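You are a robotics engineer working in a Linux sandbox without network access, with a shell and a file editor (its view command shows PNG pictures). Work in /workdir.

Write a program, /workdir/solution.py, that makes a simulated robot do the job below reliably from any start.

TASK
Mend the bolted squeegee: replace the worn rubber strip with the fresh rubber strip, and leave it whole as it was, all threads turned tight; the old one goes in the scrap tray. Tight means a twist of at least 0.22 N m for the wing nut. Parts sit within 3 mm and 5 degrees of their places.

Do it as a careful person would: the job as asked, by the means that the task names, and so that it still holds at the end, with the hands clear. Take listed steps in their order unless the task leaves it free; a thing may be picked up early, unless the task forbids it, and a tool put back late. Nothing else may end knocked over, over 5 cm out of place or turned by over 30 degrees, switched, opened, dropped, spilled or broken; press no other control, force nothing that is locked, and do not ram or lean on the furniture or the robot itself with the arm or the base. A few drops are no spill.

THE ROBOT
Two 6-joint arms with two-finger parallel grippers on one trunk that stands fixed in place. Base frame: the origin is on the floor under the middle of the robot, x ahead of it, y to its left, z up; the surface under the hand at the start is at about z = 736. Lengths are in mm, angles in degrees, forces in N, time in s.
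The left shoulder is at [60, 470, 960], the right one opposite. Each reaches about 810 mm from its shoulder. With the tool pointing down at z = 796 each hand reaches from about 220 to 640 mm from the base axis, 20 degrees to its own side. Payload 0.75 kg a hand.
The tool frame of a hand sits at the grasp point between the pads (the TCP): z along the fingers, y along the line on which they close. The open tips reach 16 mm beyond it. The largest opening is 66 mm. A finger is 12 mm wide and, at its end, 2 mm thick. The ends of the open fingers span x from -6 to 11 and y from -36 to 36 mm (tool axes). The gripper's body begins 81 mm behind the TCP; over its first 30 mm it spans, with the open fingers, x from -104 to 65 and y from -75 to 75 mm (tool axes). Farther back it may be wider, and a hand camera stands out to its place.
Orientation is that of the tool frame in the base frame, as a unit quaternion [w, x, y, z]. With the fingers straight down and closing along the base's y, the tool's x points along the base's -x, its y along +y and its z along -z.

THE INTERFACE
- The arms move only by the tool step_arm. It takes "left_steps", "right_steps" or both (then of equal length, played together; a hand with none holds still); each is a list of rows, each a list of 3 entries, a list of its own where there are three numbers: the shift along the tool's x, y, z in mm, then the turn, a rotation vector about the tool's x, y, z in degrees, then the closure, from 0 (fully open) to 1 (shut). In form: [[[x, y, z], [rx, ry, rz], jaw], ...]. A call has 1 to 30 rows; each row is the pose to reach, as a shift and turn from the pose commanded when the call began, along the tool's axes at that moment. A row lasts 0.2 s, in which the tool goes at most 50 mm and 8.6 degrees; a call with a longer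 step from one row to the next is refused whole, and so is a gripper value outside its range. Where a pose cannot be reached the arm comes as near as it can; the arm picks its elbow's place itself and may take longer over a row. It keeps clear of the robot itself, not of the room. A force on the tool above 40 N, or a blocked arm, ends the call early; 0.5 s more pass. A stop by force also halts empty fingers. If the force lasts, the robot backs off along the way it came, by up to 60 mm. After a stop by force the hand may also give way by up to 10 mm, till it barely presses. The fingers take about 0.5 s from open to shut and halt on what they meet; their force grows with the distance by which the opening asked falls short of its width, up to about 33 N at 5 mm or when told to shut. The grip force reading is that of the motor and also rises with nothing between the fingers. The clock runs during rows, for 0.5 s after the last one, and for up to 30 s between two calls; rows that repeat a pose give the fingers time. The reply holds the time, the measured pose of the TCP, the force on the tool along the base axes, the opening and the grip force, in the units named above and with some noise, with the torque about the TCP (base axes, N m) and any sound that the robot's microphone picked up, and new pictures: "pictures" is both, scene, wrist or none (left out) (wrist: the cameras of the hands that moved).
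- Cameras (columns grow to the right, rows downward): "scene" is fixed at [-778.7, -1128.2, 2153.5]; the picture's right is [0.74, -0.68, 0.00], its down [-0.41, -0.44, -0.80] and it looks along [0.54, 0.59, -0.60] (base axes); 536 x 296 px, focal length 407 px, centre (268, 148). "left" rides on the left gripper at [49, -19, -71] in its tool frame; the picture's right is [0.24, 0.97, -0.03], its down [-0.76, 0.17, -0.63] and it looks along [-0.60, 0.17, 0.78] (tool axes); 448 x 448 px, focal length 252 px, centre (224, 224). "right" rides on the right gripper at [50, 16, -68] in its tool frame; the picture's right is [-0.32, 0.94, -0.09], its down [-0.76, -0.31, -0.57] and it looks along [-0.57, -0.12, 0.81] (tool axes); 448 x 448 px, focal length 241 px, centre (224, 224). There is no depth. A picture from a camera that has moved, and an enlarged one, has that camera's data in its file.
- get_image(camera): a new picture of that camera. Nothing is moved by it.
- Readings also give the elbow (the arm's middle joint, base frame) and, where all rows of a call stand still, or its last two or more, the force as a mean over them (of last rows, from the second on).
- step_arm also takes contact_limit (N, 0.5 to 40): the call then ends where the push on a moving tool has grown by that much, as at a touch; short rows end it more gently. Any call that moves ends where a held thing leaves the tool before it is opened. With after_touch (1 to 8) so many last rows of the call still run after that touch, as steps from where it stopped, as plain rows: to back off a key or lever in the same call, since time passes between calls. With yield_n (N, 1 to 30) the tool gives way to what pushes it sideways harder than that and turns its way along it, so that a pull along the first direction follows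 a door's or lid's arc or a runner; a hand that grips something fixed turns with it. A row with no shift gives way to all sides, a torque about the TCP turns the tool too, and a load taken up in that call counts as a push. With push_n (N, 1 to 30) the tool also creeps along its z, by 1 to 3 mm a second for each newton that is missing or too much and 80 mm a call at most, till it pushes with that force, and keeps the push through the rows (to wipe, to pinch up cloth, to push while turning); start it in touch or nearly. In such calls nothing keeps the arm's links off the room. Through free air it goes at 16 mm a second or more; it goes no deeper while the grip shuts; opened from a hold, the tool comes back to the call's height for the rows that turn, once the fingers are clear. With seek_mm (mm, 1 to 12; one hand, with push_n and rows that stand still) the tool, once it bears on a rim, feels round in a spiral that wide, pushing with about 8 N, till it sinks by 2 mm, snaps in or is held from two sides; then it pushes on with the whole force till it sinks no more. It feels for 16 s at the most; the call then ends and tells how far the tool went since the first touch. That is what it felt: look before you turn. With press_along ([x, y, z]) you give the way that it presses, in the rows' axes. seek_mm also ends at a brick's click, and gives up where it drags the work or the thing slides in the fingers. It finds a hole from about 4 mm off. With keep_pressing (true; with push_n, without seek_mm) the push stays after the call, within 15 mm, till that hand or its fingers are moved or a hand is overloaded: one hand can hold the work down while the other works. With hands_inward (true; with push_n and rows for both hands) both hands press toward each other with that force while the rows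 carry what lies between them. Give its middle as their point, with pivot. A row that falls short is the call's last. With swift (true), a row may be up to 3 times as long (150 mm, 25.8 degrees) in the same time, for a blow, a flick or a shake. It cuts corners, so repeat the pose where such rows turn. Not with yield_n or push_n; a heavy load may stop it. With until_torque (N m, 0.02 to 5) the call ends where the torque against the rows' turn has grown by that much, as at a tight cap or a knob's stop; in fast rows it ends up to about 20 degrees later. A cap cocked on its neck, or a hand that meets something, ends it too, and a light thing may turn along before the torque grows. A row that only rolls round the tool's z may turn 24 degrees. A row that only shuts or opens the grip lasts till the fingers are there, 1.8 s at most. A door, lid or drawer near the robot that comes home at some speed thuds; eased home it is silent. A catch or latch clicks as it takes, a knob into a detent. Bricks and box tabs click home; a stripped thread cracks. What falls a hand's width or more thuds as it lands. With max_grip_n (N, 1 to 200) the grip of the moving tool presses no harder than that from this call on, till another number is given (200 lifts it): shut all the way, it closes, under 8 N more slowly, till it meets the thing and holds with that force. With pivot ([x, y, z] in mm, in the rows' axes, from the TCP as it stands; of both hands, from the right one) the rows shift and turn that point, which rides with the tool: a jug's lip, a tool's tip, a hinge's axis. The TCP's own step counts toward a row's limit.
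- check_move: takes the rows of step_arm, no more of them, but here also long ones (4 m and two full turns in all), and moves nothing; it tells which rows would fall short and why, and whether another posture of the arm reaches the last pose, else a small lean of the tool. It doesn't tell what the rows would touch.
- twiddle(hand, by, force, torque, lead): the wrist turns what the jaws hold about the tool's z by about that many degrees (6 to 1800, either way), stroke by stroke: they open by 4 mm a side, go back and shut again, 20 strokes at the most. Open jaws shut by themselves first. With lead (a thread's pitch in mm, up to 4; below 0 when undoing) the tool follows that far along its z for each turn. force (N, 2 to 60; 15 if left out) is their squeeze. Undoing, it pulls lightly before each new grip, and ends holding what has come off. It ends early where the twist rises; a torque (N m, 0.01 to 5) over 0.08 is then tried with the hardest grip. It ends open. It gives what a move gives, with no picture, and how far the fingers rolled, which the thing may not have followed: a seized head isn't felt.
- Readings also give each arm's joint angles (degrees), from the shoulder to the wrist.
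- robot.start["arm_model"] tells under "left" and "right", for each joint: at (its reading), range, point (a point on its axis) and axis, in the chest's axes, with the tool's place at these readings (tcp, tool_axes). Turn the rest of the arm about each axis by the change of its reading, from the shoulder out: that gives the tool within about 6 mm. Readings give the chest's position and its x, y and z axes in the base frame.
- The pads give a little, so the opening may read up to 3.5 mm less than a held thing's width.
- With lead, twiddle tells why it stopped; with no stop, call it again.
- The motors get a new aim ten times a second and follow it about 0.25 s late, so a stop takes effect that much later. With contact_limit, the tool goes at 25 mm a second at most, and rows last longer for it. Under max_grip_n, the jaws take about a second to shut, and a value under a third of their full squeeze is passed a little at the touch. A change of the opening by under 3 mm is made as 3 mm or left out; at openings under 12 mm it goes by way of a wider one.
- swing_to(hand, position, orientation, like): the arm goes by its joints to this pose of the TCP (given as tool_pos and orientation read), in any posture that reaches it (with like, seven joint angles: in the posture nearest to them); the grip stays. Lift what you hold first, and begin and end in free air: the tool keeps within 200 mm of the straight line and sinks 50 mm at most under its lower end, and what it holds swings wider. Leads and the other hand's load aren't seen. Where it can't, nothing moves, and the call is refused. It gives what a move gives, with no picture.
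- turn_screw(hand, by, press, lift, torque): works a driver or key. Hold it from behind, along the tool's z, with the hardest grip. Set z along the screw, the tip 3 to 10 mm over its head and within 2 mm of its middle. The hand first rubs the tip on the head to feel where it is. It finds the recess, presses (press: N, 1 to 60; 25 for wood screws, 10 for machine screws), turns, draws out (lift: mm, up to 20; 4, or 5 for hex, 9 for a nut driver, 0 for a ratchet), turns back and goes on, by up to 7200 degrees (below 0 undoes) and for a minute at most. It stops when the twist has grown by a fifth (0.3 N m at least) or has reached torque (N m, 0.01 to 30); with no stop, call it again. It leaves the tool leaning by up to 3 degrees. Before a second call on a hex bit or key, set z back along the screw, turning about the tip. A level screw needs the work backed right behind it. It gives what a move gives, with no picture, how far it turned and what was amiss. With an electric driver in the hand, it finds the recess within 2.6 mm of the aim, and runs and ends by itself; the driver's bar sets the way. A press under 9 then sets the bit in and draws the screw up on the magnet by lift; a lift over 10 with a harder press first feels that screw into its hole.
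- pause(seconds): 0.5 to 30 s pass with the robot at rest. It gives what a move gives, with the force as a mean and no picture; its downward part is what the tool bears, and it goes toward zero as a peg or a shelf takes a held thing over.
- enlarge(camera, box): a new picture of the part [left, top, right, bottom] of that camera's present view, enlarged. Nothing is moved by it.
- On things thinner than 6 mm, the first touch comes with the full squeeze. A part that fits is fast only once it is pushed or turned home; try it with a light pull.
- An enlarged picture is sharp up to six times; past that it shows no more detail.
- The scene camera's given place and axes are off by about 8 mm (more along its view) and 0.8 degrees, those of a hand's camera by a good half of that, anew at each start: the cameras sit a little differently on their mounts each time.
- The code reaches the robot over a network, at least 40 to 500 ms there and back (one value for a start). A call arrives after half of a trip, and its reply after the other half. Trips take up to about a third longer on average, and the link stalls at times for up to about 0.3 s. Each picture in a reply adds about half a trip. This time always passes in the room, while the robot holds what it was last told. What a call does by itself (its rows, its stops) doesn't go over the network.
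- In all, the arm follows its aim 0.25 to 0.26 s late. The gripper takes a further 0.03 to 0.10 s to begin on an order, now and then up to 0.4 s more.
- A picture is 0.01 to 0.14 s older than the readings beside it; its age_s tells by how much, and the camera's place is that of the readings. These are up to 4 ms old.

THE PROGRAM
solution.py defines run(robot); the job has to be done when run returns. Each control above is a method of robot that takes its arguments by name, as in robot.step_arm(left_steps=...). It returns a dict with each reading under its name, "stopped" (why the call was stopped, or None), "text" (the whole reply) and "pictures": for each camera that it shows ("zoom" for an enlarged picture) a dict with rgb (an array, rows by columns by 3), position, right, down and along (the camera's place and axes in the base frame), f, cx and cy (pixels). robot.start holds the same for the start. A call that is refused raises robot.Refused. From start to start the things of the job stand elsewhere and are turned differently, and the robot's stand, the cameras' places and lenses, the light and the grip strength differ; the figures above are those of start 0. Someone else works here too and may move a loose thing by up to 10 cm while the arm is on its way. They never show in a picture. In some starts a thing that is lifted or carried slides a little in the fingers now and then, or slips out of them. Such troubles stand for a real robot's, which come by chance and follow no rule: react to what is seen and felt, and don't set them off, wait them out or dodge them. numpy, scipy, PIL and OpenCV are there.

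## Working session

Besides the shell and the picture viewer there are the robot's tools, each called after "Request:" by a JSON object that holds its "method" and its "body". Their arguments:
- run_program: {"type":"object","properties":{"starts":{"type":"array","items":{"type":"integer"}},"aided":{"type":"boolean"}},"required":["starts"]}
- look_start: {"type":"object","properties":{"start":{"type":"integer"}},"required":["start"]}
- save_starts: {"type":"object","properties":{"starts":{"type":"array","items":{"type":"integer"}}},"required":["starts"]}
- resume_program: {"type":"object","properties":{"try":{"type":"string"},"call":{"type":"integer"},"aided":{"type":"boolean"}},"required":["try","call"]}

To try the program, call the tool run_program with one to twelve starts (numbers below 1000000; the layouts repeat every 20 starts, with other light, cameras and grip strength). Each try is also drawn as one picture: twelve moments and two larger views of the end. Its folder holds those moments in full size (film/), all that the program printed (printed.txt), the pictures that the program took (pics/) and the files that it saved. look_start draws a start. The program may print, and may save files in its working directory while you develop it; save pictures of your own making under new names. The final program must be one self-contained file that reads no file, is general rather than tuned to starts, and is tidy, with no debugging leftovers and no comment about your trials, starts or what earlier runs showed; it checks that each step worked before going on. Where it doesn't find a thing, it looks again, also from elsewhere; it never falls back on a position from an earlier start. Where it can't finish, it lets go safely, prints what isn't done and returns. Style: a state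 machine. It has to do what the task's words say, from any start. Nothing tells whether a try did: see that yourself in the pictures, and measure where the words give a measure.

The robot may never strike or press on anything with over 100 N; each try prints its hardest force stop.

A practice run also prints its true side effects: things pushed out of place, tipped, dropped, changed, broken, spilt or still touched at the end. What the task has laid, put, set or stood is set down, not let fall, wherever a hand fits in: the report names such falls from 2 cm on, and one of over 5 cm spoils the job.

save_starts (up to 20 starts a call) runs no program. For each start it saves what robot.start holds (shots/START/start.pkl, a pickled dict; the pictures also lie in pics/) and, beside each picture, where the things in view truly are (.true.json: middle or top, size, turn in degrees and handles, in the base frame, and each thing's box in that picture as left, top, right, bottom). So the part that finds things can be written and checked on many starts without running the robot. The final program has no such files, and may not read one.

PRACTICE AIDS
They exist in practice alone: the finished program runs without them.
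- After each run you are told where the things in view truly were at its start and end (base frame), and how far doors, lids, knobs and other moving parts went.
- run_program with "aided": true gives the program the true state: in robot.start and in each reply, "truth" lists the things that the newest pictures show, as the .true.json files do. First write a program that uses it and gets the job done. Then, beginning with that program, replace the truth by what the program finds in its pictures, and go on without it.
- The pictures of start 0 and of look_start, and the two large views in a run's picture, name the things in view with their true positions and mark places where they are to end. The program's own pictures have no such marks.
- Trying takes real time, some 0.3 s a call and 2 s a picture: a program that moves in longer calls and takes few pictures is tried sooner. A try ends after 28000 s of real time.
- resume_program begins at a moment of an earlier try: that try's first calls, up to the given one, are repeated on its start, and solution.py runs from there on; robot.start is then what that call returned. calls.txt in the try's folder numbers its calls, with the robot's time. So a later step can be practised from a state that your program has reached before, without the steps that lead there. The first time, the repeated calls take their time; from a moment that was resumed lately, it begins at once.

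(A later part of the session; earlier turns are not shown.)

```bash
cd /workdir; cat src/5_job.py
```

```text
# --------------------------------------------------------------------- job

CRUISE = 100.                    # height of a travelling TCP over the table
ASIDE = -36.                     # shift at which a held part leaves the squeegee in view
LEAN, NUT_LEAN = 28., 45.        # how far the tool may lean near the table, and when it stands a nut up
STEADY, HOLD_DOWN = 4., 9.       # N that keep the squeegee from turning with a nut
SEATING = 16.                    # N that push a strip or the bar down the studs
SNUG, TIGHT = .06, .4            # N m; the latter with a margin over the .22 asked for
WING_SLACK = 33.                 # turn from square at which fingers on a nut's hub meet a wing
LADEN = 5.                       # sag of an arm that bears the squeegee
BINDING = 16.                    # droop of a strip's end that is caught on its stud
SETBACKS = 30                    # how many are borne before giving up

# Places over a thing, each with a yaw, from which it is surveyed.
HANDLE_STATIONS = ((10, 0, 150), 0), ((0, -60, 100), 0), ((0, -30, 100), -70), ((0, 60, 100), -70), ((0, 60, 100), 20)
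STRIP_STATIONS = ((0, 0, 110), 0), ((-12, 40, 70), -80)
TRAY_STATIONS = ((-40, 0, 170), 0), ((-40, 0, 100), 0), ((0, 60, 120), -80), ((0, -60, 120), 80), ((0, -30, 90), 90)


class Job:
    """The state machine. Each state is a method that does one step, checks it and returns the next state."""

    def __init__(self, robot):
        self.left, self.right = Arm(robot, "left"), Arm(robot, "right")
        self.scene = Scene()
        self.part = self.anchor = None
        self.setbacks = 0

    # ---- looking

    def observe(self, thing, arm):
        """Looks at a thing, and once more, closer, if it doesn't show."""
        view = arm.look()
        if not self.scene.track(thing, view) and not self.scene.track(thing, arm.zoom(view, thing.pose[:3, 3], 160)):
            thing.lost = True
            raise Setback(f"the {thing.name} is not where it was")
        return view

    def sights(self, arm, thing, stations):
        """Finds a thing, and looks at it from stations over it, each given as a place and a yaw."""
        self.find(thing, arm)
        for place, yaw in stations:
            ahead = frame(thing.pose[:3, 3], (0, 0, wrap(heading(thing.pose), 180)))
            arm.move(arm.in_reach(over(ahead, place, yaw)))
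            if not arm.camera_found:
                arm.find_camera()
            view = arm.look()
            if not self.scene.track_roughly(thing, view, thing.pose):
                raise Setback(f"the {thing.name} is not where it was")
            yield thing, arm.angles, view, thing.pose

    def true_up(self, arm, sights, tolerance):
        """Corrects the arm's posture by the sights, and gives the size of the things in them, as a factor."""
        offsets, factor, poses, left_over = calibrate(arm, sights)
        if not arm.camera_found or left_over > tolerance * (1 + self.setbacks / 6):
            raise Setback(f"the views of the {arm.side} camera do not agree")
        arm.correct(offsets)
        for thing, pose in poses.items():
            thing.put(pose)
        return factor

    def find(self, thing, arm, near=None):
        """Looks for a thing from one place after another, beginning near a given thing or where it was last."""
        scene, side = self.scene, np.sign(arm.points[0, 1])
        height = 120 if thing in scene.nuts else 240
        first = thing.pose[:2, 3] if thing.known else near.pose[:2, 3] if near else np.array([400, 180 * side])
        shifts = sorted(product(np.arange(-240, 241, height), repeat=2), key=lambda shift: norm(shift) - .1 * side * shift[1])
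        for (x, y), yaw in product(shifts, (0, 60 * side)):
            place = first + (.7 * x, y)
            if 150 < place[0] < 620 and -150 < side * place[1] < 720:
                self.travel(arm, arm.in_reach(over(up(scene.table), (np.clip(place[0], 270, 480), place[1], height), yaw, 20)))
                if scene.search(thing, arm.look(), place, 1.15 * height):
                    thing.lost = False
                    return
        raise Setback(f"the {thing.name} is nowhere to be seen")

    def find_again(self, thing):
        """Finds a lost thing: on the studs if it was there, or else wherever it has got to."""
        scene, arm = self.scene, self.arm_for(thing)
        if thing not in scene.parts:
            self.find(thing, arm, scene.fresh if thing is scene.board else None)
            return
        if thing.carrier is scene.handle:
            self.find(scene.handle, arm)
            if self.look_closely(thing, arm):
                thing.lost = False
                return
        thing.attach(None)
        thing.astray = True
        scene.bend(thing, RESTING / 2)
        before = thing.pose
        self.find(thing, arm)
        self.look_closely(thing, arm)
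        if thing is scene.bar and thing.pose[:3, 1] @ before[:3, 1] < 0:
            thing.put(thing.pose @ spin(180))
        if norm(error(thing.pose, scene.handle.pose @ frame(thing.seat))[:2]) < 40:
            scene.track(scene.handle, arm.look())
        if self.on_studs(thing) or thing is scene.worn and self.in_tray(thing):
            thing.attach(scene.handle if self.on_studs(thing) else scene.tray)
            thing.astray = False

    def look_closely(self, part, arm):
        """Whether the part shows from close above it, from one side or another."""
        for yaw in (0, -60, 60):
            self.travel(arm, arm.in_reach(over(up(75), part.pose[:3, 3], yaw)))
            if self.scene.track(part, arm.look()):
                return True
        return False

    def in_tray(self, part):
        return norm(apply(inv(self.scene.tray.pose) @ part.pose, part.shape[0].middle) - (0, 0, TRAY_FLOOR)) < 22

    def on_studs(self, part):
        local = inv(self.scene.handle.pose) @ part.pose
        square = part in self.scene.nuts or abs(wrap(heading(local), 180)) < 3
        return square and tilt(local) < 12 and norm(local[:2, 3] - part.seat[:2]) < 3 and local[2, 3] < part.seat[2] + 9

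    # ---- moving and holding

    def arm_for(self, thing):
        scene = self.scene
        far = thing is scene.worn and thing.carrier is not scene.handle and thing.pose[1, 3] < 0
        return self.right if far or thing is scene.tray else self.left

    def held(self, arm):
        return next((part for part in self.scene.parts if part.carrier is arm), None)

    def shortfall(self, thing):
        """The shift that a thing needs for the hand to work on it."""
        scene = self.scene
        places = [(-48, 0, 0)] + [nut.seat for nut in scene.nuts] if thing is scene.handle else [thing.hold]
        return max(map(self.arm_for(thing).shortfall, apply(thing.pose, places)), key=norm)

    def travel(self, arm, goal):
        """Goes up, across and down to the goal."""
        cruise = self.scene.table + CRUISE
        if norm(error(arm.pose, goal)[:2]) > 12:
            if arm.pose[2, 3] < cruise - 10:
                arm.rise(cruise - arm.pose[2, 3], 15)
            if goal[2, 3] < cruise - 10:
                arm.move(up(cruise - goal[2, 3]) @ goal)
        arm.move(goal, 25 if goal[2, 3] > cruise - 10 else 12)

    def withdraw(self, arm):
        self.travel(arm, over(up(self.scene.table), (300, .9 * arm.points[0, 1], 250)))

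    def grasp(self, part):
        """The tool's pose for taking a part."""
        pose = part.pose if part.leans else level(part.pose)
        return steepened(over(pose, part.hold + (0, 0, TIPS), part.yaw), apply(pose, part.hold), LEAN)

    def straddle(self, arm, thing, goal, opening):
        """Brings the open fingers round a thing, looking on the way. goal() is the tool's pose by the latest look."""
        arm.opening = min(opening, OPEN)
        self.travel(arm, up(30) @ goal())
        self.observe(thing, arm)
        arm.move(up(20) @ goal(), 8)
        arm.move(goal(), 6)
        self.observe(thing, arm)
        arm.settle(goal(), across=.7, yaw=1.)

    @staticmethod
    def close(arm, width):
        arm.grip(0)
        if not -6 < arm.gap - width < 2.5:
            raise Setback(f"the fingers shut on {arm.gap:.0f} mm, not on {width:.0f} mm")

    def tool_for(self, pose):
        """Where the tool stands when the held part has this pose."""
        return pose @ inv(self.part.local)

    def tool_for_setting(self, pose):
        """Likewise, but where the tool would lean too far, the part is left on an edge from which it sinks into the pose."""
        tool, footprint = self.tool_for(pose), apply(pose, self.part.shape[0].points * (1, 1, 0))
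        return steepened(tool, footprint[np.argmax(footprint @ tool[:3, 2])], NUT_LEAN if self.part in self.scene.nuts else LEAN)

    def lift_off(self):
        """Lifts the gripped part off the studs. Where it binds, it goes back down a little and tries again."""
        scene, arm, part, handle = self.scene, self.left, self.part, self.scene.handle
        start, before, strip = arm.pose, level(handle.pose), part in scene.strips
        step, wiggle = (.3, 4) if strip else (1, 1.5) if part is scene.bar else (2, 0)
        on_stud = before[2, 3] + STUD_TOP * scene.scale - part.pose[2, 3]
        clear = on_stud + (15 if strip else 10)
        part.attach(arm)
        scene.bend(part, HANGING)
        # A strip that is held by its bend leans, so that the drooping end does not bind on its stud.
        tip = part.pose @ frame((0, 100 * scene.scale, 0))
        leaning = tip @ frame(turn=(-3.5 * np.sign(part.hold[1]), 0, 0)) @ inv(tip) @ start
        height, retries = 0., 3 * strip
        while retries >= 0:
            height = min(height + 6, clear) if strip else clear
            arm.move(up(height) @ leaning, step, wiggle)
            view, sag = arm.look(), leaning[2, 3] + height - arm.pose[2, 3]
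            free = scene.stands(view, part.pose) and (max(scene.droops(part, view)) <= BINDING if strip else sag < LADEN)
            if free and height == clear:
                # A part that still hangs on the studs would take the squeegee aside with it.
                arm.move(frame(ASIDE * (start if part in scene.nuts else before)[:3, 0]) @ arm.pose, 5)
                free = scene.stands(arm.look(), handle.pose)
                if not free:
                    arm.move(up(height) @ leaning, 5)
            if not free:
                height, retries = max(min(height - 9, on_stud - 9), 0), retries - 1
                arm.move(up(height) @ leaning, 1, wiggle / 2)
            elif height == clear:
                return
        arm.move(start, 1, wiggle / 2)
        handle.put(before)
        scene.seat(part)
        part.lost = True
        raise Setback(f"the {part.name} binds on the studs")

    def work_in(self):
        """Bears on the held part and rocks it, so that it finds the studs."""
        self.left.press(STEADY)
        for angle in (2, -4, 4, -2):
            self.left.roll(angle)

    def lower(self, goal):
        """Lowers the held part down the studs in short steps, till it is at the goal, sticks, or shifts in the fingers."""
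        arm, gap, stalls = self.left, self.left.gap, 0
        while arm.pose[2, 3] > goal[2, 3] + 2 and stalls < 2 and abs(arm.gap - gap) < 1:
            height = arm.pose[2, 3] - goal[2, 3]
            arm.move(up(max(height - 3.5, 0)) @ goal, .5, 2.)
            if arm.pose[2, 3] - goal[2, 3] > height - .7:
                stalls += 1
                self.work_in()

    def is_on(self, height):
        """Whether the held part is seen to be on the studs, no higher than this."""
        scene, arm, part = self.scene, self.left, self.part
        view, droops = arm.look(), [0]
        if part in scene.strips:
            droops = scene.droops(part, view)
            scene.bend(part, np.mean(droops))
        if not scene.track(part, view):
            return False
        scene.track(scene.handle, view)
        return (inv(scene.handle.pose) @ part.pose)[2, 3] < height and tilt(part.pose) < 12 and min(droops) > -7

    # ---- turning nuts

    def face_nut(self, way):
        """Straddles the nut with room for a half turn: way is 1 to screw on, -1 to undo. Gives the wrist's angle."""
        arm, nut = self.left, self.part
        square = arm.handier(self.grasp(nut) @ spin(heading(nut.local)), 90 * way)
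        wrist = way * np.clip(way * arm.wrist(square) + (0, 35, -35)[self.setbacks % 3], 25, 150)
        facing = square @ spin(arm.wrist(square) - wrist)
        self.straddle(arm, nut, lambda: frame(self.grasp(nut)[:3, 3], rotvec(facing)), nut.width + 12)
        self.anchor = nut.pose[:3, 3]
        return wrist

    def stroke(self, way, wrist):
        """Takes the nut by its wing tips and turns it to half a turn from the given wrist angle. Tells whether it is snug.

        The squeegee creeps toward the axis of each stroke, so that is set a little toward where it stood.
        """
        arm, nut = self.left, self.part
        homeward = (self.anchor - nut.pose[:3, 3]) * (1, 1, 0)
        grasp = frame(homeward / max(8, norm(homeward))) @ self.grasp(nut)
        phase = heading(inv(arm.pose) @ grasp)
        arm.settle(grasp @ spin(-phase), across=1., height=1.8, lean=1.5, yaw=5.)
        lead_in = way * ((way * phase + 15) % 180 - 15)
        if abs(lead_in) > 3:
            arm.roll(lead_in)
        self.close(arm, nut.width)
        arm.press(STEADY)
        snug = arm.roll(arm.angles[5] - wrist + 180 * way, until_torque=SNUG)
        arm.press(0)
        return snug

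    def swing_back(self, wrist):
        """Opens, turns back and gives the nut's height over its seat."""
        arm, nut = self.left, self.part
        arm.grip(nut.width + 12)
        arm.roll(arm.angles[5] - wrist)
        self.observe(nut, arm)
        return nut.local[2, 3] - nut.seat[2]

    def wrench(self, way, force, twist):
        """Twists the straddled nut by its hub and the root of a wing, and holds the squeegee down through it.

        Tells whether the nut withstood the twist. That counts only where the fingers kept their place on the hub,
        since fingertips that rub on the bar add to the twist.
        """
        arm, nut = self.left, self.part
        grasp = arm.handier(self.grasp(nut) @ spin(90 + WING_SLACK * way), 30 * way)
        arm.roll(arm.angles[5] - arm.wrist(grasp))
        arm.settle(grasp @ frame((-2, 0, 1)), across=.8, height=.7, lean=1.5, yaw=3.)
        self.close(arm, HUB_WIDTH * self.scene.scale + 2)
        height = arm.pose[2, 3]
        arm.press(force)
        firm = arm.roll(45 * way, 3, until_torque=twist)
        sunk = height - arm.pose[2, 3]
        arm.press(0)
        arm.grip(nut.width + 12)
        arm.rise(sunk + 3, 2)
        self.observe(nut, arm)
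        return firm and sunk < 2.5

    # ---- states

    def survey(self):
        """Finds the squeegee and the fresh strip, and from several views their size and the left arm's true posture."""
        scene, arm = self.scene, self.left
< truncated lines 305-377 >
...ng in (scene.bar, *scene.strips) and abs(unit(shift) @ arm.pose[:3, 1]) > .55
        arm.grip(width + 3 if sideways else 0)
        thing.lost = True
        slide = frame(unit(shift) * min(norm(shift) + (20 if thing is handle else 6), 45))
        arm.move(slide @ arm.pose, 5)
        thing.put(slide @ thing.pose)
        arm.grip(width + 12)
        arm.rise(40)
        thing.lost = False
        self.observe(thing, arm)
        if norm(self.shortfall(thing)) >= norm(shift):
            raise Setback(f"the {thing.name} has come no nearer")
        return self.choose

    def unscrew(self):
        """Turns a nut up till it rises no more, and lifts it off."""
        scene, arm, nut = self.scene, self.left, self.part
        nut.astray = nut.fast = False
        rise = PITCH * scene.scale / 2
        wrist = self.face_nut(-1)
        heights = [nut.local[2, 3] - nut.seat[2]]
        for _ in range(28):
            if self.stroke(-1, wrist):
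                self.swing_back(wrist)
                self.wrench(-1, HOLD_DOWN, 2.4 * TIGHT)
                heights = []
            elif len(heights) > 3 and heights[-1] > 3 and np.polyfit(range(4), heights[-4:], 1)[0] < .4 * rise:
                nut.thread = np.mean(heights[-2:])
                nut.put(frame(nut.pose[:3, 3] * (0, 0, 1) + arm.pose[:3, 3] * (1, 1, 0), (0, 0, heading(arm.pose))))
                self.lift_off()
                return self.choose
            heights.append(self.swing_back(wrist))
        raise Setback("the wing nut does not come up its stud")

    def pick(self):
        """Takes up a part, with the wrist turned so that it can also set it on the studs."""
        scene, part = self.scene, self.part
        arm = self.arm_for(part)

        def strain(turn):
            grasp = self.grasp(part) @ spin(turn)
            seated = self.left.in_reach(level(scene.handle.pose) @ frame(part.seat) @ inv(part.pose) @ grasp)
            return max(abs(arm.wrist(grasp)), abs(arm.wrist(seated)) if part in (scene.fresh, scene.bar) else 0)

        part.hold[1] = 0
        if part is scene.worn and part.carrier is scene.handle:
            # A short strip comes off the studs best when held by its bend, a long one by its middle.
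            by_bend = scene.scale + (0, .02, -.02)[part.tries % 3] < SHORT
            part.hold[1] = (BENDS[0] - 2.5) * scene.scale * by_bend
        elif part.astray and part.carrier is None and part not in scene.nuts:
            part.hold[1] = min((0, 20, -20, 40, -40), key=lambda y: scene.crowding(part, y) + abs(y) / 10)
        part.tries, part.fast = part.tries + 1, False
        offset = spin(min((0, 180), key=strain)) @ frame((0 if part in scene.nuts else -PAD[0], 0, 0))
        self.straddle(arm, part, lambda: self.grasp(part) @ offset, part.width + 14)
        self.close(arm, part.width)
        if part.carrier is scene.handle:
            self.lift_off()
        else:
            part.attach(arm)
            scene.bend(part, HANGING)
            arm.rise(25, 4)
        part.astray = part is not scene.worn and part.hold[1] != 0
        if part in scene.strips:
            scene.find_bend(part, arm.look())
        self.observe(part, arm)
        return self.choose

    def pick_tipped(self):
        """Takes up a part that has tipped over: a nut by its wing tips, down at the ground, a flat part by its faces."""
        scene, part = self.scene, self.part
        arm, nut = self.arm_for(part), part in scene.nuts

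        def goal(choice):
            if not nut:
                place = apply(part.pose, part.hold * (1, 0, 1) + (0, 25, 0))
                return over(up(TIPS), place, heading(part.pose @ spin(90)) + choice) @ frame((-PAD[0], 0, 0))
            tips = apply(part.pose, (0, 0, 17 * scene.scale))
            tips[2] = min(apply(part.pose, solid.points)[:, 2].min() for solid in part.shape) + 2.5
            return over(np.eye(4), tips, heading(part.pose @ frame(turn=(0, -90, 0))), choice) @ up(-TIPS)

        part.tries, part.astray = part.tries + 1, True
        choice = min((LEAN, LEAN / 2, 0, -LEAN / 2) if nut else (0, 180), key=lambda c: arm.strain(goal(c)) - 3 * c * nut)
        self.straddle(arm, part, lambda: goal(choice), part.width + 12)
        if nut:
            arm.press(STEADY)
        self.close(arm, part.width if nut else 9 * scene.scale)
        if not nut:
            upright = -np.degrees(np.arctan(part.pose[2, 2] / part.pose[2, 0]))
            part.put(part.pose @ frame(part.hold, (0, upright, 0)) @ frame(-part.hold))
        part.attach(arm)
        scene.bend(part, FLAT)
        arm.rise(45, 5)
        scene.track(part, arm.look())
        return self.choose

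    def park(self):
        """Sets the held part down on its spot on the parts board."""
        scene, arm, part = self.scene, self.left, self.part

        def goal(turn):
            return self.tool_for_setting(level(scene.board.pose) @ frame(part.spot, (0, 0, turn)))

        turn = min((0, 180), key=lambda turn: arm.strain(goal(turn)))
        above = over(up(140), scene.board.pose[:3, 3], heading(goal(turn)) + 180)
        self.travel(arm, arm.in_reach(above @ frame((30, 0, 0))))
        self.observe(scene.board, arm)
        self.travel(arm, up(25) @ goal(turn))
        scene.track(part, arm.look())
        arm.move(up(10) @ goal(turn), 8)
        arm.move(up(-.5) @ goal(turn), 2)
        part.attach(None)
        part.lost = part.astray = False
        scene.bend(part, RESTING)
        arm.grip(part.width + 10)
        arm.rise(30)
        self.observe(part, arm)
        return self.choose

    def hand_over(self):
        """Holds the worn strip on edge between the arms, where the right hand takes it beside the left."""
        scene, left, right, worn = self.scene, self.left, self.right, self.part
        right.rest()
        right.grip(OPEN)
        right.move(over(up(scene.table), (300, -330, 250)))
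        place = (350, 0, scene.table + 180)
        offer = left.handier(frame(place, (90, 0, 0)))
        self.travel(left, frame((0, 120, 0)) @ over(np.eye(4), place, heading(left.pose) + 180))
        left.move(frame((0, 120, 0)) @ offer)
        left.move(offer)
        scene.bend(worn, FLAT)
        self.observe(worn, left)
        taken_at = apply(inv(worn.local), PAD)[1]
        hold = frame((worn.hold[0], taken_at - 28 * np.sign(taken_at), 10 * scene.scale - TIPS), (0, 0, 90))
        hold = inv(worn.pose) @ right.handier(worn.pose @ hold) @ frame((-PAD[0], 0, 0))
        right.move(worn.pose @ hold @ up(-120))
        for distance in (70, 25):
            right.move(worn.pose @ hold @ up(-distance))
            if not scene.track_roughly(worn, right.look(), worn.pose):
                raise Setback("the right hand does not see the worn strip")
        right.move(worn.pose @ hold @ up(-15), 8)
        right.move(worn.pose @ hold, 5)
        right.settle(worn.pose @ hold, 1.2, 1.2, 1.5, 1.5)
        self.close(right, worn.width)
        worn.attach(right)
        left.grip(OPEN)
        left.move(left.pose @ up(-120))
        self.withdraw(left)
        return self.scrap

    def scrap(self):
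        """Lays the worn strip in the tray."""
        scene, arm, worn = self.scene, self.right, self.part
        middle = frame(worn.shape[0].middle)
        upside_down = worn.local[2, 2] > 0

        def goal(turn):
            lying = frame((0, 0, TRAY_FLOOR + 7), (0, 0, turn)) @ frame(turn=(0, 180 * upside_down, 0))
            return self.tool_for_setting(level(scene.tray.pose) @ lying @ inv(middle))

        turn = min((0, 180), key=lambda turn: arm.strain(goal(turn)))
        # Held crosswise, the strip leaves both ends of the tray in view.
        crosswise = over(level(scene.tray.pose), (0, 0, 130))
        arm.move(arm.handier(arm.in_reach(crosswise), arm.wrist(arm.in_reach(goal(turn))) / 2))
        scene.bend(worn, -HANGING if upside_down else HANGING)
        scene.track(worn, self.observe(scene.tray, arm))
        arm.move(arm.in_reach(up(80) @ goal(turn)))
        arm.move(up(38) @ goal(turn), 8)
        arm.move(goal(turn), 5)
        worn.attach(None)
        worn.put(worn.pose @ middle @ frame(turn=(180 * upside_down, 0, 0)) @ inv(middle))
        worn.lost, worn.astray = False, True
        scene.bend(worn, FLAT)
        arm.grip(worn.width + 7)
        arm.rise(90)
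        self.observe(worn, arm)
        if not self.in_tray(worn):
            raise Setback("the worn strip does not lie in the tray")
        worn.attach(scene.tray)
        worn.astray = False
        self.withdraw(arm)
        return self.choose

    def fit_on(self):
        """Lowers the held part over the studs. A nut is also given its first turn."""
        scene, arm, part = self.scene, self.left, self.part
        nut, turn = part in scene.nuts, 0.
        top, bottom = STUD_TOP * scene.scale, part.seat[2] + part.thread

        def goal(height, aside=0.):
            return self.tool_for(level(scene.handle.pose) @ frame((aside, part.seat[1], height), (0, 0, turn)))

        if nut:
            turn = wrap(150 - 25 * (self.setbacks % 3) - arm.wrist(goal(top)))
        self.travel(arm, goal(top + 18, 0 if nut else ASIDE))
        self.observe(part, arm)
        self.observe(scene.handle, arm)
        if tilt(part.local) < 172:
            part.astray = True
            raise Setback(f"the {part.name} has turned in the fingers")
        arm.move(goal(top + 10), 8)
        for height in (8, 4):
            arm.settle(goal(top + height), across=.6, yaw=.4)
            scene.track(scene.handle, self.observe(part, arm))
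        arm.dip(goal(top))
        if nut:
            self.work_in()
            if part.pose[2, 3] < scene.handle.pose[2, 3] + top - 1.5:
                arm.roll(arm.angles[5] + 140, until_torque=2 * SNUG)
            arm.press(0)
        else:
            self.lower(goal(top - 10))
        if abs(arm.gap - part.width) > 6:
            part.attach(None)
            part.lost = True
            raise Setback(f"the {part.name} has twisted out of the fingers")
        if not self.is_on(top - 2):
            self.lift_off()
            raise Setback(f"the {part.name} does not go onto the studs")
        if not nut:
            self.lower(goal(bottom))
        scene.seat(part)
        arm.grip(part.width + 12)
        arm.rise(40)
        return self.choose

    def press_home(self):
        """Presses the strip or the bar down round each stud, till it is felt to lie flat there."""
        scene, arm, part = self.scene, self.left, self.part
        top = (NUT_SEAT if part is scene.bar else BAR_SEAT) * scene.scale
        arm.grip(14)
        for _ in range(3):
            proud = []
            for nut in scene.nuts:
                goal = over(level(scene.handle.pose), (0, nut.seat[1], top + TIPS), part.yaw)
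                goal = arm.handier(goal, arm.angles[5]) @ frame((-PAD[0], 0, 0))
                arm.move(up(35) @ goal)
                arm.move(up(2) @ goal, 4)
                arm.press(SEATING)
                proud.append(arm.pose[2, 3] - goal[2, 3])
                arm.move(up(35) @ goal, 10)
            if max(np.abs(proud)) < 4:
                self.observe(part, arm)
                part.fast = True
                return self.choose
        part.lost = part.astray = True
        raise Setback(f"the {part.name} does not lie flat on the studs")

    def screw_on(self):
        """Runs a nut down by its wings till it is snug."""
        nut, fall = self.part, PITCH * self.scene.scale / 2
        wrist = self.face_nut(1)
        heights = [nut.local[2, 3] - nut.seat[2]]
        while not self.stroke(1, wrist):
            heights.append(self.swing_back(wrist))
            if len(heights) > 6 and np.mean(heights[-7:-5]) - np.mean(heights[-2:]) < 2 * fall:
                nut.astray = True
                raise Setback("the wing nut does not run down its stud")
        if self.swing_back(wrist) > max(nut.thread - 2.5, 2):
            nut.astray = True
            raise Setback("the wing nut jams on its stud")
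        return self.tighten

    def tighten(self):
        """Tightens the snug nut. Where the squeegee turns along, it is held down harder and the margin is cut."""
        handle, force = self.scene.handle, HOLD_DOWN
        for twist in np.linspace(TIGHT, .8 * TIGHT, 5):
            before = handle.pose
            self.part.fast = self.wrench(1, force, twist)
            if self.part.fast:
                return self.choose
            force += 3 if error(handle.pose, before)[5] > 10 else -1
        raise Setback("the wing nut does not get tight")

    def inspect(self):
        """Looks the mended squeegee over, and takes the hand away."""
        scene, arm = self.scene, self.left
        self.travel(arm, arm.in_reach(over(level(scene.handle.pose), (0, 0, 130))))
        self.observe(scene.handle, arm)
        self.withdraw(arm)
        print("Done: the fresh strip is clamped, the wing nuts are tight and the worn strip is in the scrap tray.")

    def recover(self):
        """Notes what the hands still hold, and gets them clear of the work and of each other."""
        for arm in (self.right, self.left):
            arm.rest()
            part = self.held(arm)
            if part and abs(arm.gap - part.width) > 6:
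                part.lost = True
                if arm.gap < 2.5:
                    part.attach(None)
            if not self.held(arm):
                arm.grip(max(arm.opening, self.scene.worn.width + 8))
            if arm.pose[2, 2] > -.5:
                arm.move(arm.pose @ up(-60))
                self.withdraw(arm)
            elif arm is self.right and not self.held(arm):
                self.withdraw(arm)
            else:
                arm.rise(max(0., self.scene.table + CRUISE - arm.pose[2, 3]))
        return self.choose

    def give_up(self):
        """Sets down what is held, takes the hands away and tells what is not done."""
        for arm, set_down in ((self.right, self.scrap), (self.left, self.park)):
            self.part = self.held(arm)
            with suppress(Setback, arm.robot.Refused):
                if self.part:
                    set_down()
            with suppress(Setback, arm.robot.Refused):
                if self.held(arm):
                    arm.rise(self.scene.table + 65 - arm.pose[2, 3], 5)
            with suppress(Setback, arm.robot.Refused):
                arm.grip(OPEN)
                self.withdraw(arm)
        for part in self.scene.parts:
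            if not self.done(part):
                print(f"Not done: the {part.name} is not", "in the scrap tray." if part is self.scene.worn else "fast in its place.")


def run(robot):
    job = Job(robot)
    state = job.survey
    while state:
        try:
            state = state()
        except (Setback, robot.Refused) as trouble:
            print(f"Setback in {state.__name__}: {trouble}")
            job.setbacks += 1
            state = job.recover if job.setbacks <= SETBACKS else job.give_up
```

```bash
cd /workdir; sed -n 300,382p src/5_job.py
```

```text
    # ---- states

    def survey(self):
        """Finds the squeegee and the fresh strip, and from several views their size and the left arm's true posture."""
        scene, arm = self.scene, self.left
        self.withdraw(self.right)
        sights = [*self.sights(arm, scene.handle, HANDLE_STATIONS), *self.sights(arm, scene.fresh, STRIP_STATIONS)]
        scene.resize(self.true_up(arm, sights, 1.8))
        scene.table = scene.handle.pose[2, 3]
        scene.board.lost = True
        return self.choose

    def survey_tray(self):
        """Finds the scrap tray, and from several views of it the right arm's true posture."""
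        scene, arm, tray = self.scene, self.right, self.scene.tray
        sights = scene.find_length(list(self.sights(arm, tray, TRAY_STATIONS)))
        tray.shape = moved(tray.shape, scale=self.true_up(arm, sights, 4.))
        self.withdraw(arm)
        return self.choose

    def choose(self):
        """Picks the next step from where the parts are."""
        scene, handle = self.scene, self.scene.handle
        if self.setbacks >= SETBACKS:
            return self.give_up
        for arm, survey in ((self.left, self.survey), (self.right, self.survey_tray)):
            if not arm.offsets.any():
                return survey
        for thing in scene.things:
            if thing.lost and not isinstance(thing.carrier, Arm):
                self.find_again(thing)
                if not self.held(self.right) and self.arm_for(thing) is self.right:
                    self.withdraw(self.right)
        dismantling = scene.worn.carrier is handle
        if dismantling:
            due = next(part for part in reversed(scene.parts) if part.carrier is handle)
        else:
            due = next((part for part in scene.parts if not self.done(part)), None)
        self.part = self.held(self.right) or self.held(self.left) or next((part for part in scene.parts if part.astray), due)

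        if self.part is None:
            return self.inspect
        if self.part.carrier is self.right:
            return self.scrap
        if self.part.carrier is self.left:
            if self.part is not due or self.part.lost or self.part.astray or norm(self.shortfall(handle)) > 15:
                return self.park
            return self.hand_over if due is scene.worn else self.fit_on
        if tilt(self.part.pose) > (42, 25)[self.part.tries % 2]:
            return self.pick_tipped
        if self.shortfall(handle).any() or self.shortfall(self.part).any():
            return self.draw_near
        if self.part.carrier is not handle:
            return self.pick
        if dismantling or self.part.astray:
            return self.unscrew if self.part in scene.nuts else self.pick
        return self.screw_on if self.part in scene.nuts else self.press_home

    def done(self, part):
        if part is self.scene.worn:
            return part.carrier is self.scene.tray
        return part.carrier is self.scene.handle and part.fast

    def draw_near(self):
        """Slides the squeegee or the next part, with the tool leaning toward it, till the upright tool reaches it."""
        scene, handle = self.scene, self.scene.handle
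        thing = handle if self.part.carrier is handle or self.shortfall(handle).any() else self.part
        arm, shift = self.arm_for(thing), self.shortfall(thing)
        if thing is handle:
            end = np.sign(shift @ handle.pose[:3, 1])
            width, grasp = 31.5 * scene.scale, over(np.eye(4), np.multiply((60.2, 55 * end, 32), scene.scale), -90 * end, -15)
        else:
            tips = frame(apply(thing.pose, thing.hold))
            lean = frame(turn=np.cross((0, 0, 1), unit(shift)) * min(1 + norm(shift) / 2, 25))
            width, grasp = thing.width, inv(level(thing.pose)) @ arm.handier(up(-3) @ tips @ lean @ inv(tips) @ self.grasp(thing))
        self.straddle(arm, thing, lambda: level(thing.pose) @ grasp, width + 15)
        # A flat part would roll over in a grip that leans sideways, so it is pushed by one finger.
        sideways = thing in (scene.bar, *scene.strips) and abs(unit(shift) @ arm.pose[:3, 1]) > .55
        arm.grip(width + 3 if sideways else 0)
        thing.lost = True
        slide = frame(unit(shift) * min(norm(shift) + (20 if thing is handle else 6), 45))
        arm.move(slide @ arm.pose, 5)
        thing.put(slide @ thing.pose)
```

```bash
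cd /workdir; cat src/4_scene.py
```

```text
# ------------------------------------------------------------------- scene

TABLE_HEIGHT = 736.                      # until it has been measured

# How far a guess may be off (along and about the thing's axes), and how far edges are sought (pixels).
SEARCHED = (25, 25, 30, 4, 4, 6), (14, 9, 6, 4, 3)
FALLEN = (6, 6, 6, 10, 10, 10), (12, 9, 6, 4, 3, 3)
ROUGH = (15, 15, 12, 2, 2, 6), (30, 20, 12, 7, 4, 3)
NEAR = (3, 3, 2, .5, .5, 3), (16, 10, 6, 4, 3)
SPUN = (1.5, 1.5, 1.5, .5, .5, 12), (9, 6, 4, 3)
HELD = (2, 2, 2, 3, 3, 3), (10, 6, 4, 3)

# How parts lie that have tipped over: a nut on its hub and one wing or both, a flat part against something or on edge.
ON_SIDE = [frame((0, 0, 7.1), (0, 90, 0)) @ spin(roll) for roll in (-18, 18)] + [frame((0, 0, 12.3), (0, 121, 0))]
ON_EDGE = [frame((0, 0, 10 - roll / 7), (0, roll, 0)) for roll in (-85, -55, -30, 30, 55, 85)]


class Thing:
    """Something that lies loose, or rides on a carrier: another thing or a hand.

    sure is the share of its outline that has to show. bulk stands for it while other things are looked at.
    """

    def __init__(self, name, shape, sure, bulk=None):
        self.name, self.shape, self.sure, self.bulk = name, shape, sure, bulk
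        self.carrier = self.local = None
        self.lost = False

    @property
    def pose(self):
        return self.local if self.carrier is None else self.carrier.pose @ self.local

    @property
    def leans(self):
        return tilt(self.pose) > 8

    @property
    def known(self):
        return self.local is not None and getattr(self.carrier, "known", True)

    def put(self, pose):
        self.local = pose if self.carrier is None else inv(self.carrier.pose) @ pose

    def attach(self, carrier):
        pose = self.pose
        self.carrier = carrier
        self.put(pose)


class Part(Thing):
    """A part of the squeegee: its seat there, its spot on the board, and where the fingertips take it."""

    def __init__(self, name, shape, sure, seat, spot, hold, yaw, width, bulk=None):
        super().__init__(name, shape, sure, bulk)
        self.seat, self.spot, self.hold = np.array([seat, spot, hold], float)
        self.yaw, self.width = yaw, width
        self.thread, self.tries = 0., 0
        self.fast = self.astray = False


class Scene:
    """Where the things are, as far as the cameras have shown it."""

    def __init__(self):
        def strip(name, stuff, droop, x):
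            shape = strip_shape(stuff, self.bend_at, (droop, droop))
            return Part(name, shape, .55, (0, 0, STRIP_SEAT), (x, 0, REST_TOP), (-12, 0, 3), 90, 48)

        self.scale, self.table, self.bend_at = 1., TABLE_HEIGHT, BENDS[0]
        self.handle = Thing("squeegee", handle_shape(), .55)
        self.board = Thing("parts board", board_shape(), .4)
        self.tray = Thing("scrap tray", tray_shape(TRAY_TOP), .45, tray_shape(TRAY_FLOOR))
        self.worn, self.fresh = strip("worn strip", WORN, FLAT, 127), strip("fresh strip", FRESH, RESTING, -93)
        self.bar = Part("clamp bar", bar_shape(), .45, (0, 0, BAR_SEAT), (-30, 0, REST_TOP), (0, 0, 2.8), 90, 24)
        self.nuts = [Part("wing nut", nut_shape(), .45, (0, y, NUT_SEAT), (70, 1.15 * y, BOARD_TOP), (0, 0, 8.5), 0,
                          WING_SPAN, nut_room()) for y in STUDS]
        self.strips = [self.worn, self.fresh]
        self.parts = [*self.strips, self.bar, *self.nuts]
        self.things = [self.handle, self.board, self.tray, *self.parts]
        for part in (self.worn, self.bar, *self.nuts):
            self.seat(part)

    def resize(self, factor):
        self.scale *= factor
        for thing in (self.handle, self.board, *self.parts):
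            thing.shape = moved(thing.shape, scale=factor)
            thing.bulk = thing.bulk and moved(thing.bulk, scale=factor)
        for part in self.parts:
            part.seat, part.spot, part.hold, part.width = (size * factor for size in (part.seat, part.spot, part.hold, part.width))
            if part.carrier is self.handle:
                self.seat(part)

    def bend(self, part, droop):
        """Lets a strip's ends droop, but for one whose bend is between the fingers."""
        if part in self.strips:
            taken_at = apply(inv(part.local), PAD)[1] / self.scale if isinstance(part.carrier, Arm) else 0
            droops = [droop * (taken_at * side < self.bend_at - 7) for side in (-1, 1)]
            part.shape = moved(strip_shape(part.shape[0].stuff, self.bend_at, droops), scale=self.scale)

    def find_bend(self, part, view):
        """Sees where a strip bends as it hangs in the hand."""
        def share(bend_at):
            self.bend_at = bend_at
            self.bend(part, HANGING)
            return fit([view], part.shape, part.pose, HELD[0], self.others(part), HELD[1])[1]

        self.bend_at = max(BENDS, key=share)
        self.bend(part, HANGING)

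    def droops(self, part, view):
        """How far each end of a held strip is bent down."""
        def share(droop, side):
            solids = moved(strip_shape(part.shape[0].stuff, self.bend_at, (droop, droop)), scale=self.scale)
            for solid in solids:
                solid.traced = solid.middle[1] * side > 10
            return fit([view], solids, part.pose, (1, .7, .7, .3, 3, 2), self.others(part), (5, 4, 3))[1]

        return [max(range(-15, 31, 3), key=lambda droop: share(droop, side) - abs(droop) / 500) for side in (-1, 1)]

    def find_length(self, sights):
        """Sees how long the tray is for its width, and gives its sights anew."""
        def refit(length):
            self.tray.shape = tray_shape(TRAY_TOP, length)
            return [fit([view], self.tray.shape, pose, ROUGH[0]) for _, _, view, pose in sights]

        length = max(np.arange(220, 266, 2.5), key=lambda length: sum(share for _, share in refit(length)))
        return [(*sight[:3], pose) for sight, (pose, _) in zip(sights, refit(length))]

    def seat(self, part):
        part.carrier, part.local = self.handle, frame(part.seat + (0, 0, part.thread))
        self.bend(part, FLAT)

    def whole(self, thing):
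        """The thing's shape together with all that rides on it."""
        return thing.shape + [solid for part in self.parts if part.carrier is thing
                              for solid in moved(part.bulk or part.shape, part.local)]

    def others(self, thing):
        return [(other.bulk or other.shape, other.pose) for other in self.things
                if other.known and not other.lost and thing not in (other, other.carrier)]

    def crowding(self, part, y):
        """How far other things stand above fingertips that take a flat part this far from its middle."""
        tips = apply(part.pose, [part.hold * (1, 0, 1) + (side * (part.width / 2 + out), y + along, 0)
                                 for side, out, along in product((-1, 1), (2, 5, 8), range(-8, 9, 4))])
        eye = tips.mean(0) + (0, 0, 3000)
        depth = cast([(shape, frame(-eye) @ pose) for shape, pose in self.others(part)], unit(tips - eye))[0]
        return max(0, *(norm(tips - eye, axis=1) - depth))

    def locate(self, thing, view, guesses, doubt, margin=0.):
        """Updates the thing's pose if the view shows it near one of the guesses; gives how well it does, or 0."""
        pose, share = best_fit([view], self.whole(thing), guesses, doubt[0], self.others(thing), doubt[1])
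        if share < thing.sure + margin:
            return 0.
        thing.put(pose)
        return share

    def track(self, thing, view):
        """Finds the thing about where it was."""
        if isinstance(thing.carrier, Arm):
            return self.track_held(thing, view)
        if self.handle in (thing, thing.carrier):
            return self.track_handle(view, thing.pose) and (thing not in self.nuts or self.track_nut(thing, view))
        if thing.leans:
            return self.locate(thing, view, [thing.pose], FALLEN)
        if thing in self.nuts:
            return self.track_nut(thing, view)
        if thing in self.parts:
            return self.locate(thing, view, [level(thing.pose)], NEAR)
        return self.track_roughly(thing, view, level(thing.pose))

    def track_roughly(self, thing, view, guess):
        shifted = [frame(view.eye[:3, :2] @ shift) @ guess for shift in product((0, -16, 16), repeat=2)]
        return self.locate(thing, view, shifted[:1], ROUGH, .2) or self.locate(thing, view, shifted, ROUGH)

    def track_handle(self, view, pivot):
        """The squeegee can turn about the part that is worked on, or be nudged."""
        before, pivot = level(self.handle.pose), level(pivot)
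        turned = [pivot @ spin(angle) @ inv(pivot) @ before for angle in range(-42, 43, 7)]
        nudged = [before @ spin(way) @ frame((9, 0, 0), (0, 0, -way)) for way in range(0, 360, 60)]
        return self.locate(self.handle, view, [before], NEAR, .17) or self.locate(self.handle, view, turned + nudged, NEAR)

    def stands(self, view, pivot):
        """Whether the squeegee still stands flat on the table, rather than lifted, dragged or tipped over its back edge."""
        before, edge = level(self.handle.pose), frame((76 * self.scale, 0, 0))
        tipped = [before @ edge @ frame(turn=(0, angle, 0)) @ inv(edge) for angle in (4, 8, 12)]
        pose, share = best_fit([view], self.whole(self.handle), tipped, HELD[0], self.others(self.handle), HELD[1])
        flat = self.track_handle(view, pivot) > (max(share - .1, 0) if tilt(pose) > 2.5 else 0)
        shift = error(before, self.handle.pose)
        if flat and abs(shift[2]) < 2.7 and norm(shift[:2]) < 15:
            return True
        self.handle.put(before)
        return False

    def track_held(self, part, view):
        """A part can slide along the pads and turn between them."""
        slides = [part.carrier.pose @ frame((x, 0, TIPS), (0, turn, 0)) @ up(-TIPS) @ part.local
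                  for turn, x in product((0, -15, 15), (0, -6, 6, -12, 12))]
        return self.locate(part, view, slides[:5], HELD, .72 - part.sure) or self.locate(part, view, slides, FALLEN)

    def track_nut(self, nut, view):
        share = self.locate(nut, view, [level(nut.pose) @ spin(angle) for angle in range(-80, 81, 20)], SPUN)
        if share and nut.carrier is self.handle:
            aside = frame((*(nut.local[:2, 3] - nut.seat[:2]), 0))
            self.handle.local, nut.local = self.handle.local @ aside, inv(aside) @ nut.local
        return share

    def search(self, thing, view, place, span):
        """Finds the thing anywhere within span of a place. A fallen part may lie on other things or have tipped over."""
        def guesses(postures):
            return [guess for posture in postures
                    for guess in view.search(self.whole(thing), ground @ posture, self.others(thing), span, span / 70)]

        ground = frame((*place, self.table + (BOARD_TOP if thing in self.parts else 0)))
        fallen = thing in self.parts and thing.astray
        upright = guesses([up(0), up(12), up(24)] if fallen else [up(0)])
        if fallen:
            upright.append(self.handle.pose @ frame(thing.seat))
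        if thing is self.board:
            upright.append(level(self.fresh.pose) @ frame(-self.fresh.spot))
        if not self.locate(thing, view, upright, FALLEN if fallen else SEARCHED, .15):
            if not fallen or not self.locate(thing, view, guesses(ON_SIDE if thing in self.nuts else ON_EDGE), FALLEN, .2):
                return 0.
        middle = frame(thing.shape[0].middle)
        return self.locate(thing, view, [thing.pose, thing.pose @ middle @ spin(180) @ inv(middle)], HELD)


def calibrate(arm, sights):
    """Joint offsets and a size factor that make all sights of each standing thing agree, and what is left over.

    A sight is (thing, joint readings, view, the thing's pose by that view).
    """
    things = list(dict.fromkeys(sight[0] for sight in sights))

    def pose_of(thing, unknowns):
        x, y, z, yaw = unknowns[7:].reshape(-1, 4)[things.index(thing)]
        return level(thing.pose) @ frame((x, y, z), (0, 0, yaw))

    def misses(unknowns):
        found = []
        for thing, angles, view, pose in sights:
            seen = inv(view.eye) @ pose
            seen[:3, 3] *= 1 + unknowns[6] / 100
            miss = error(arm.forward(angles + unknowns[:6])[0] @ arm.camera @ seen, pose_of(thing, unknowns))
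            found.append(miss / (.5, .5, .5, .3, .3, .25))
        return np.r_[unknowns[:7] / (.3, .5, .7, 1, 1.2, 3, 8), np.ravel(found)]

    result = least_squares(misses, np.zeros(7 + 4 * len(things)), loss="soft_l1")
    return result.x[:6], 1 + result.x[6] / 100, {thing: pose_of(thing, result.x) for thing in things}, result.fun[7:].std()
```

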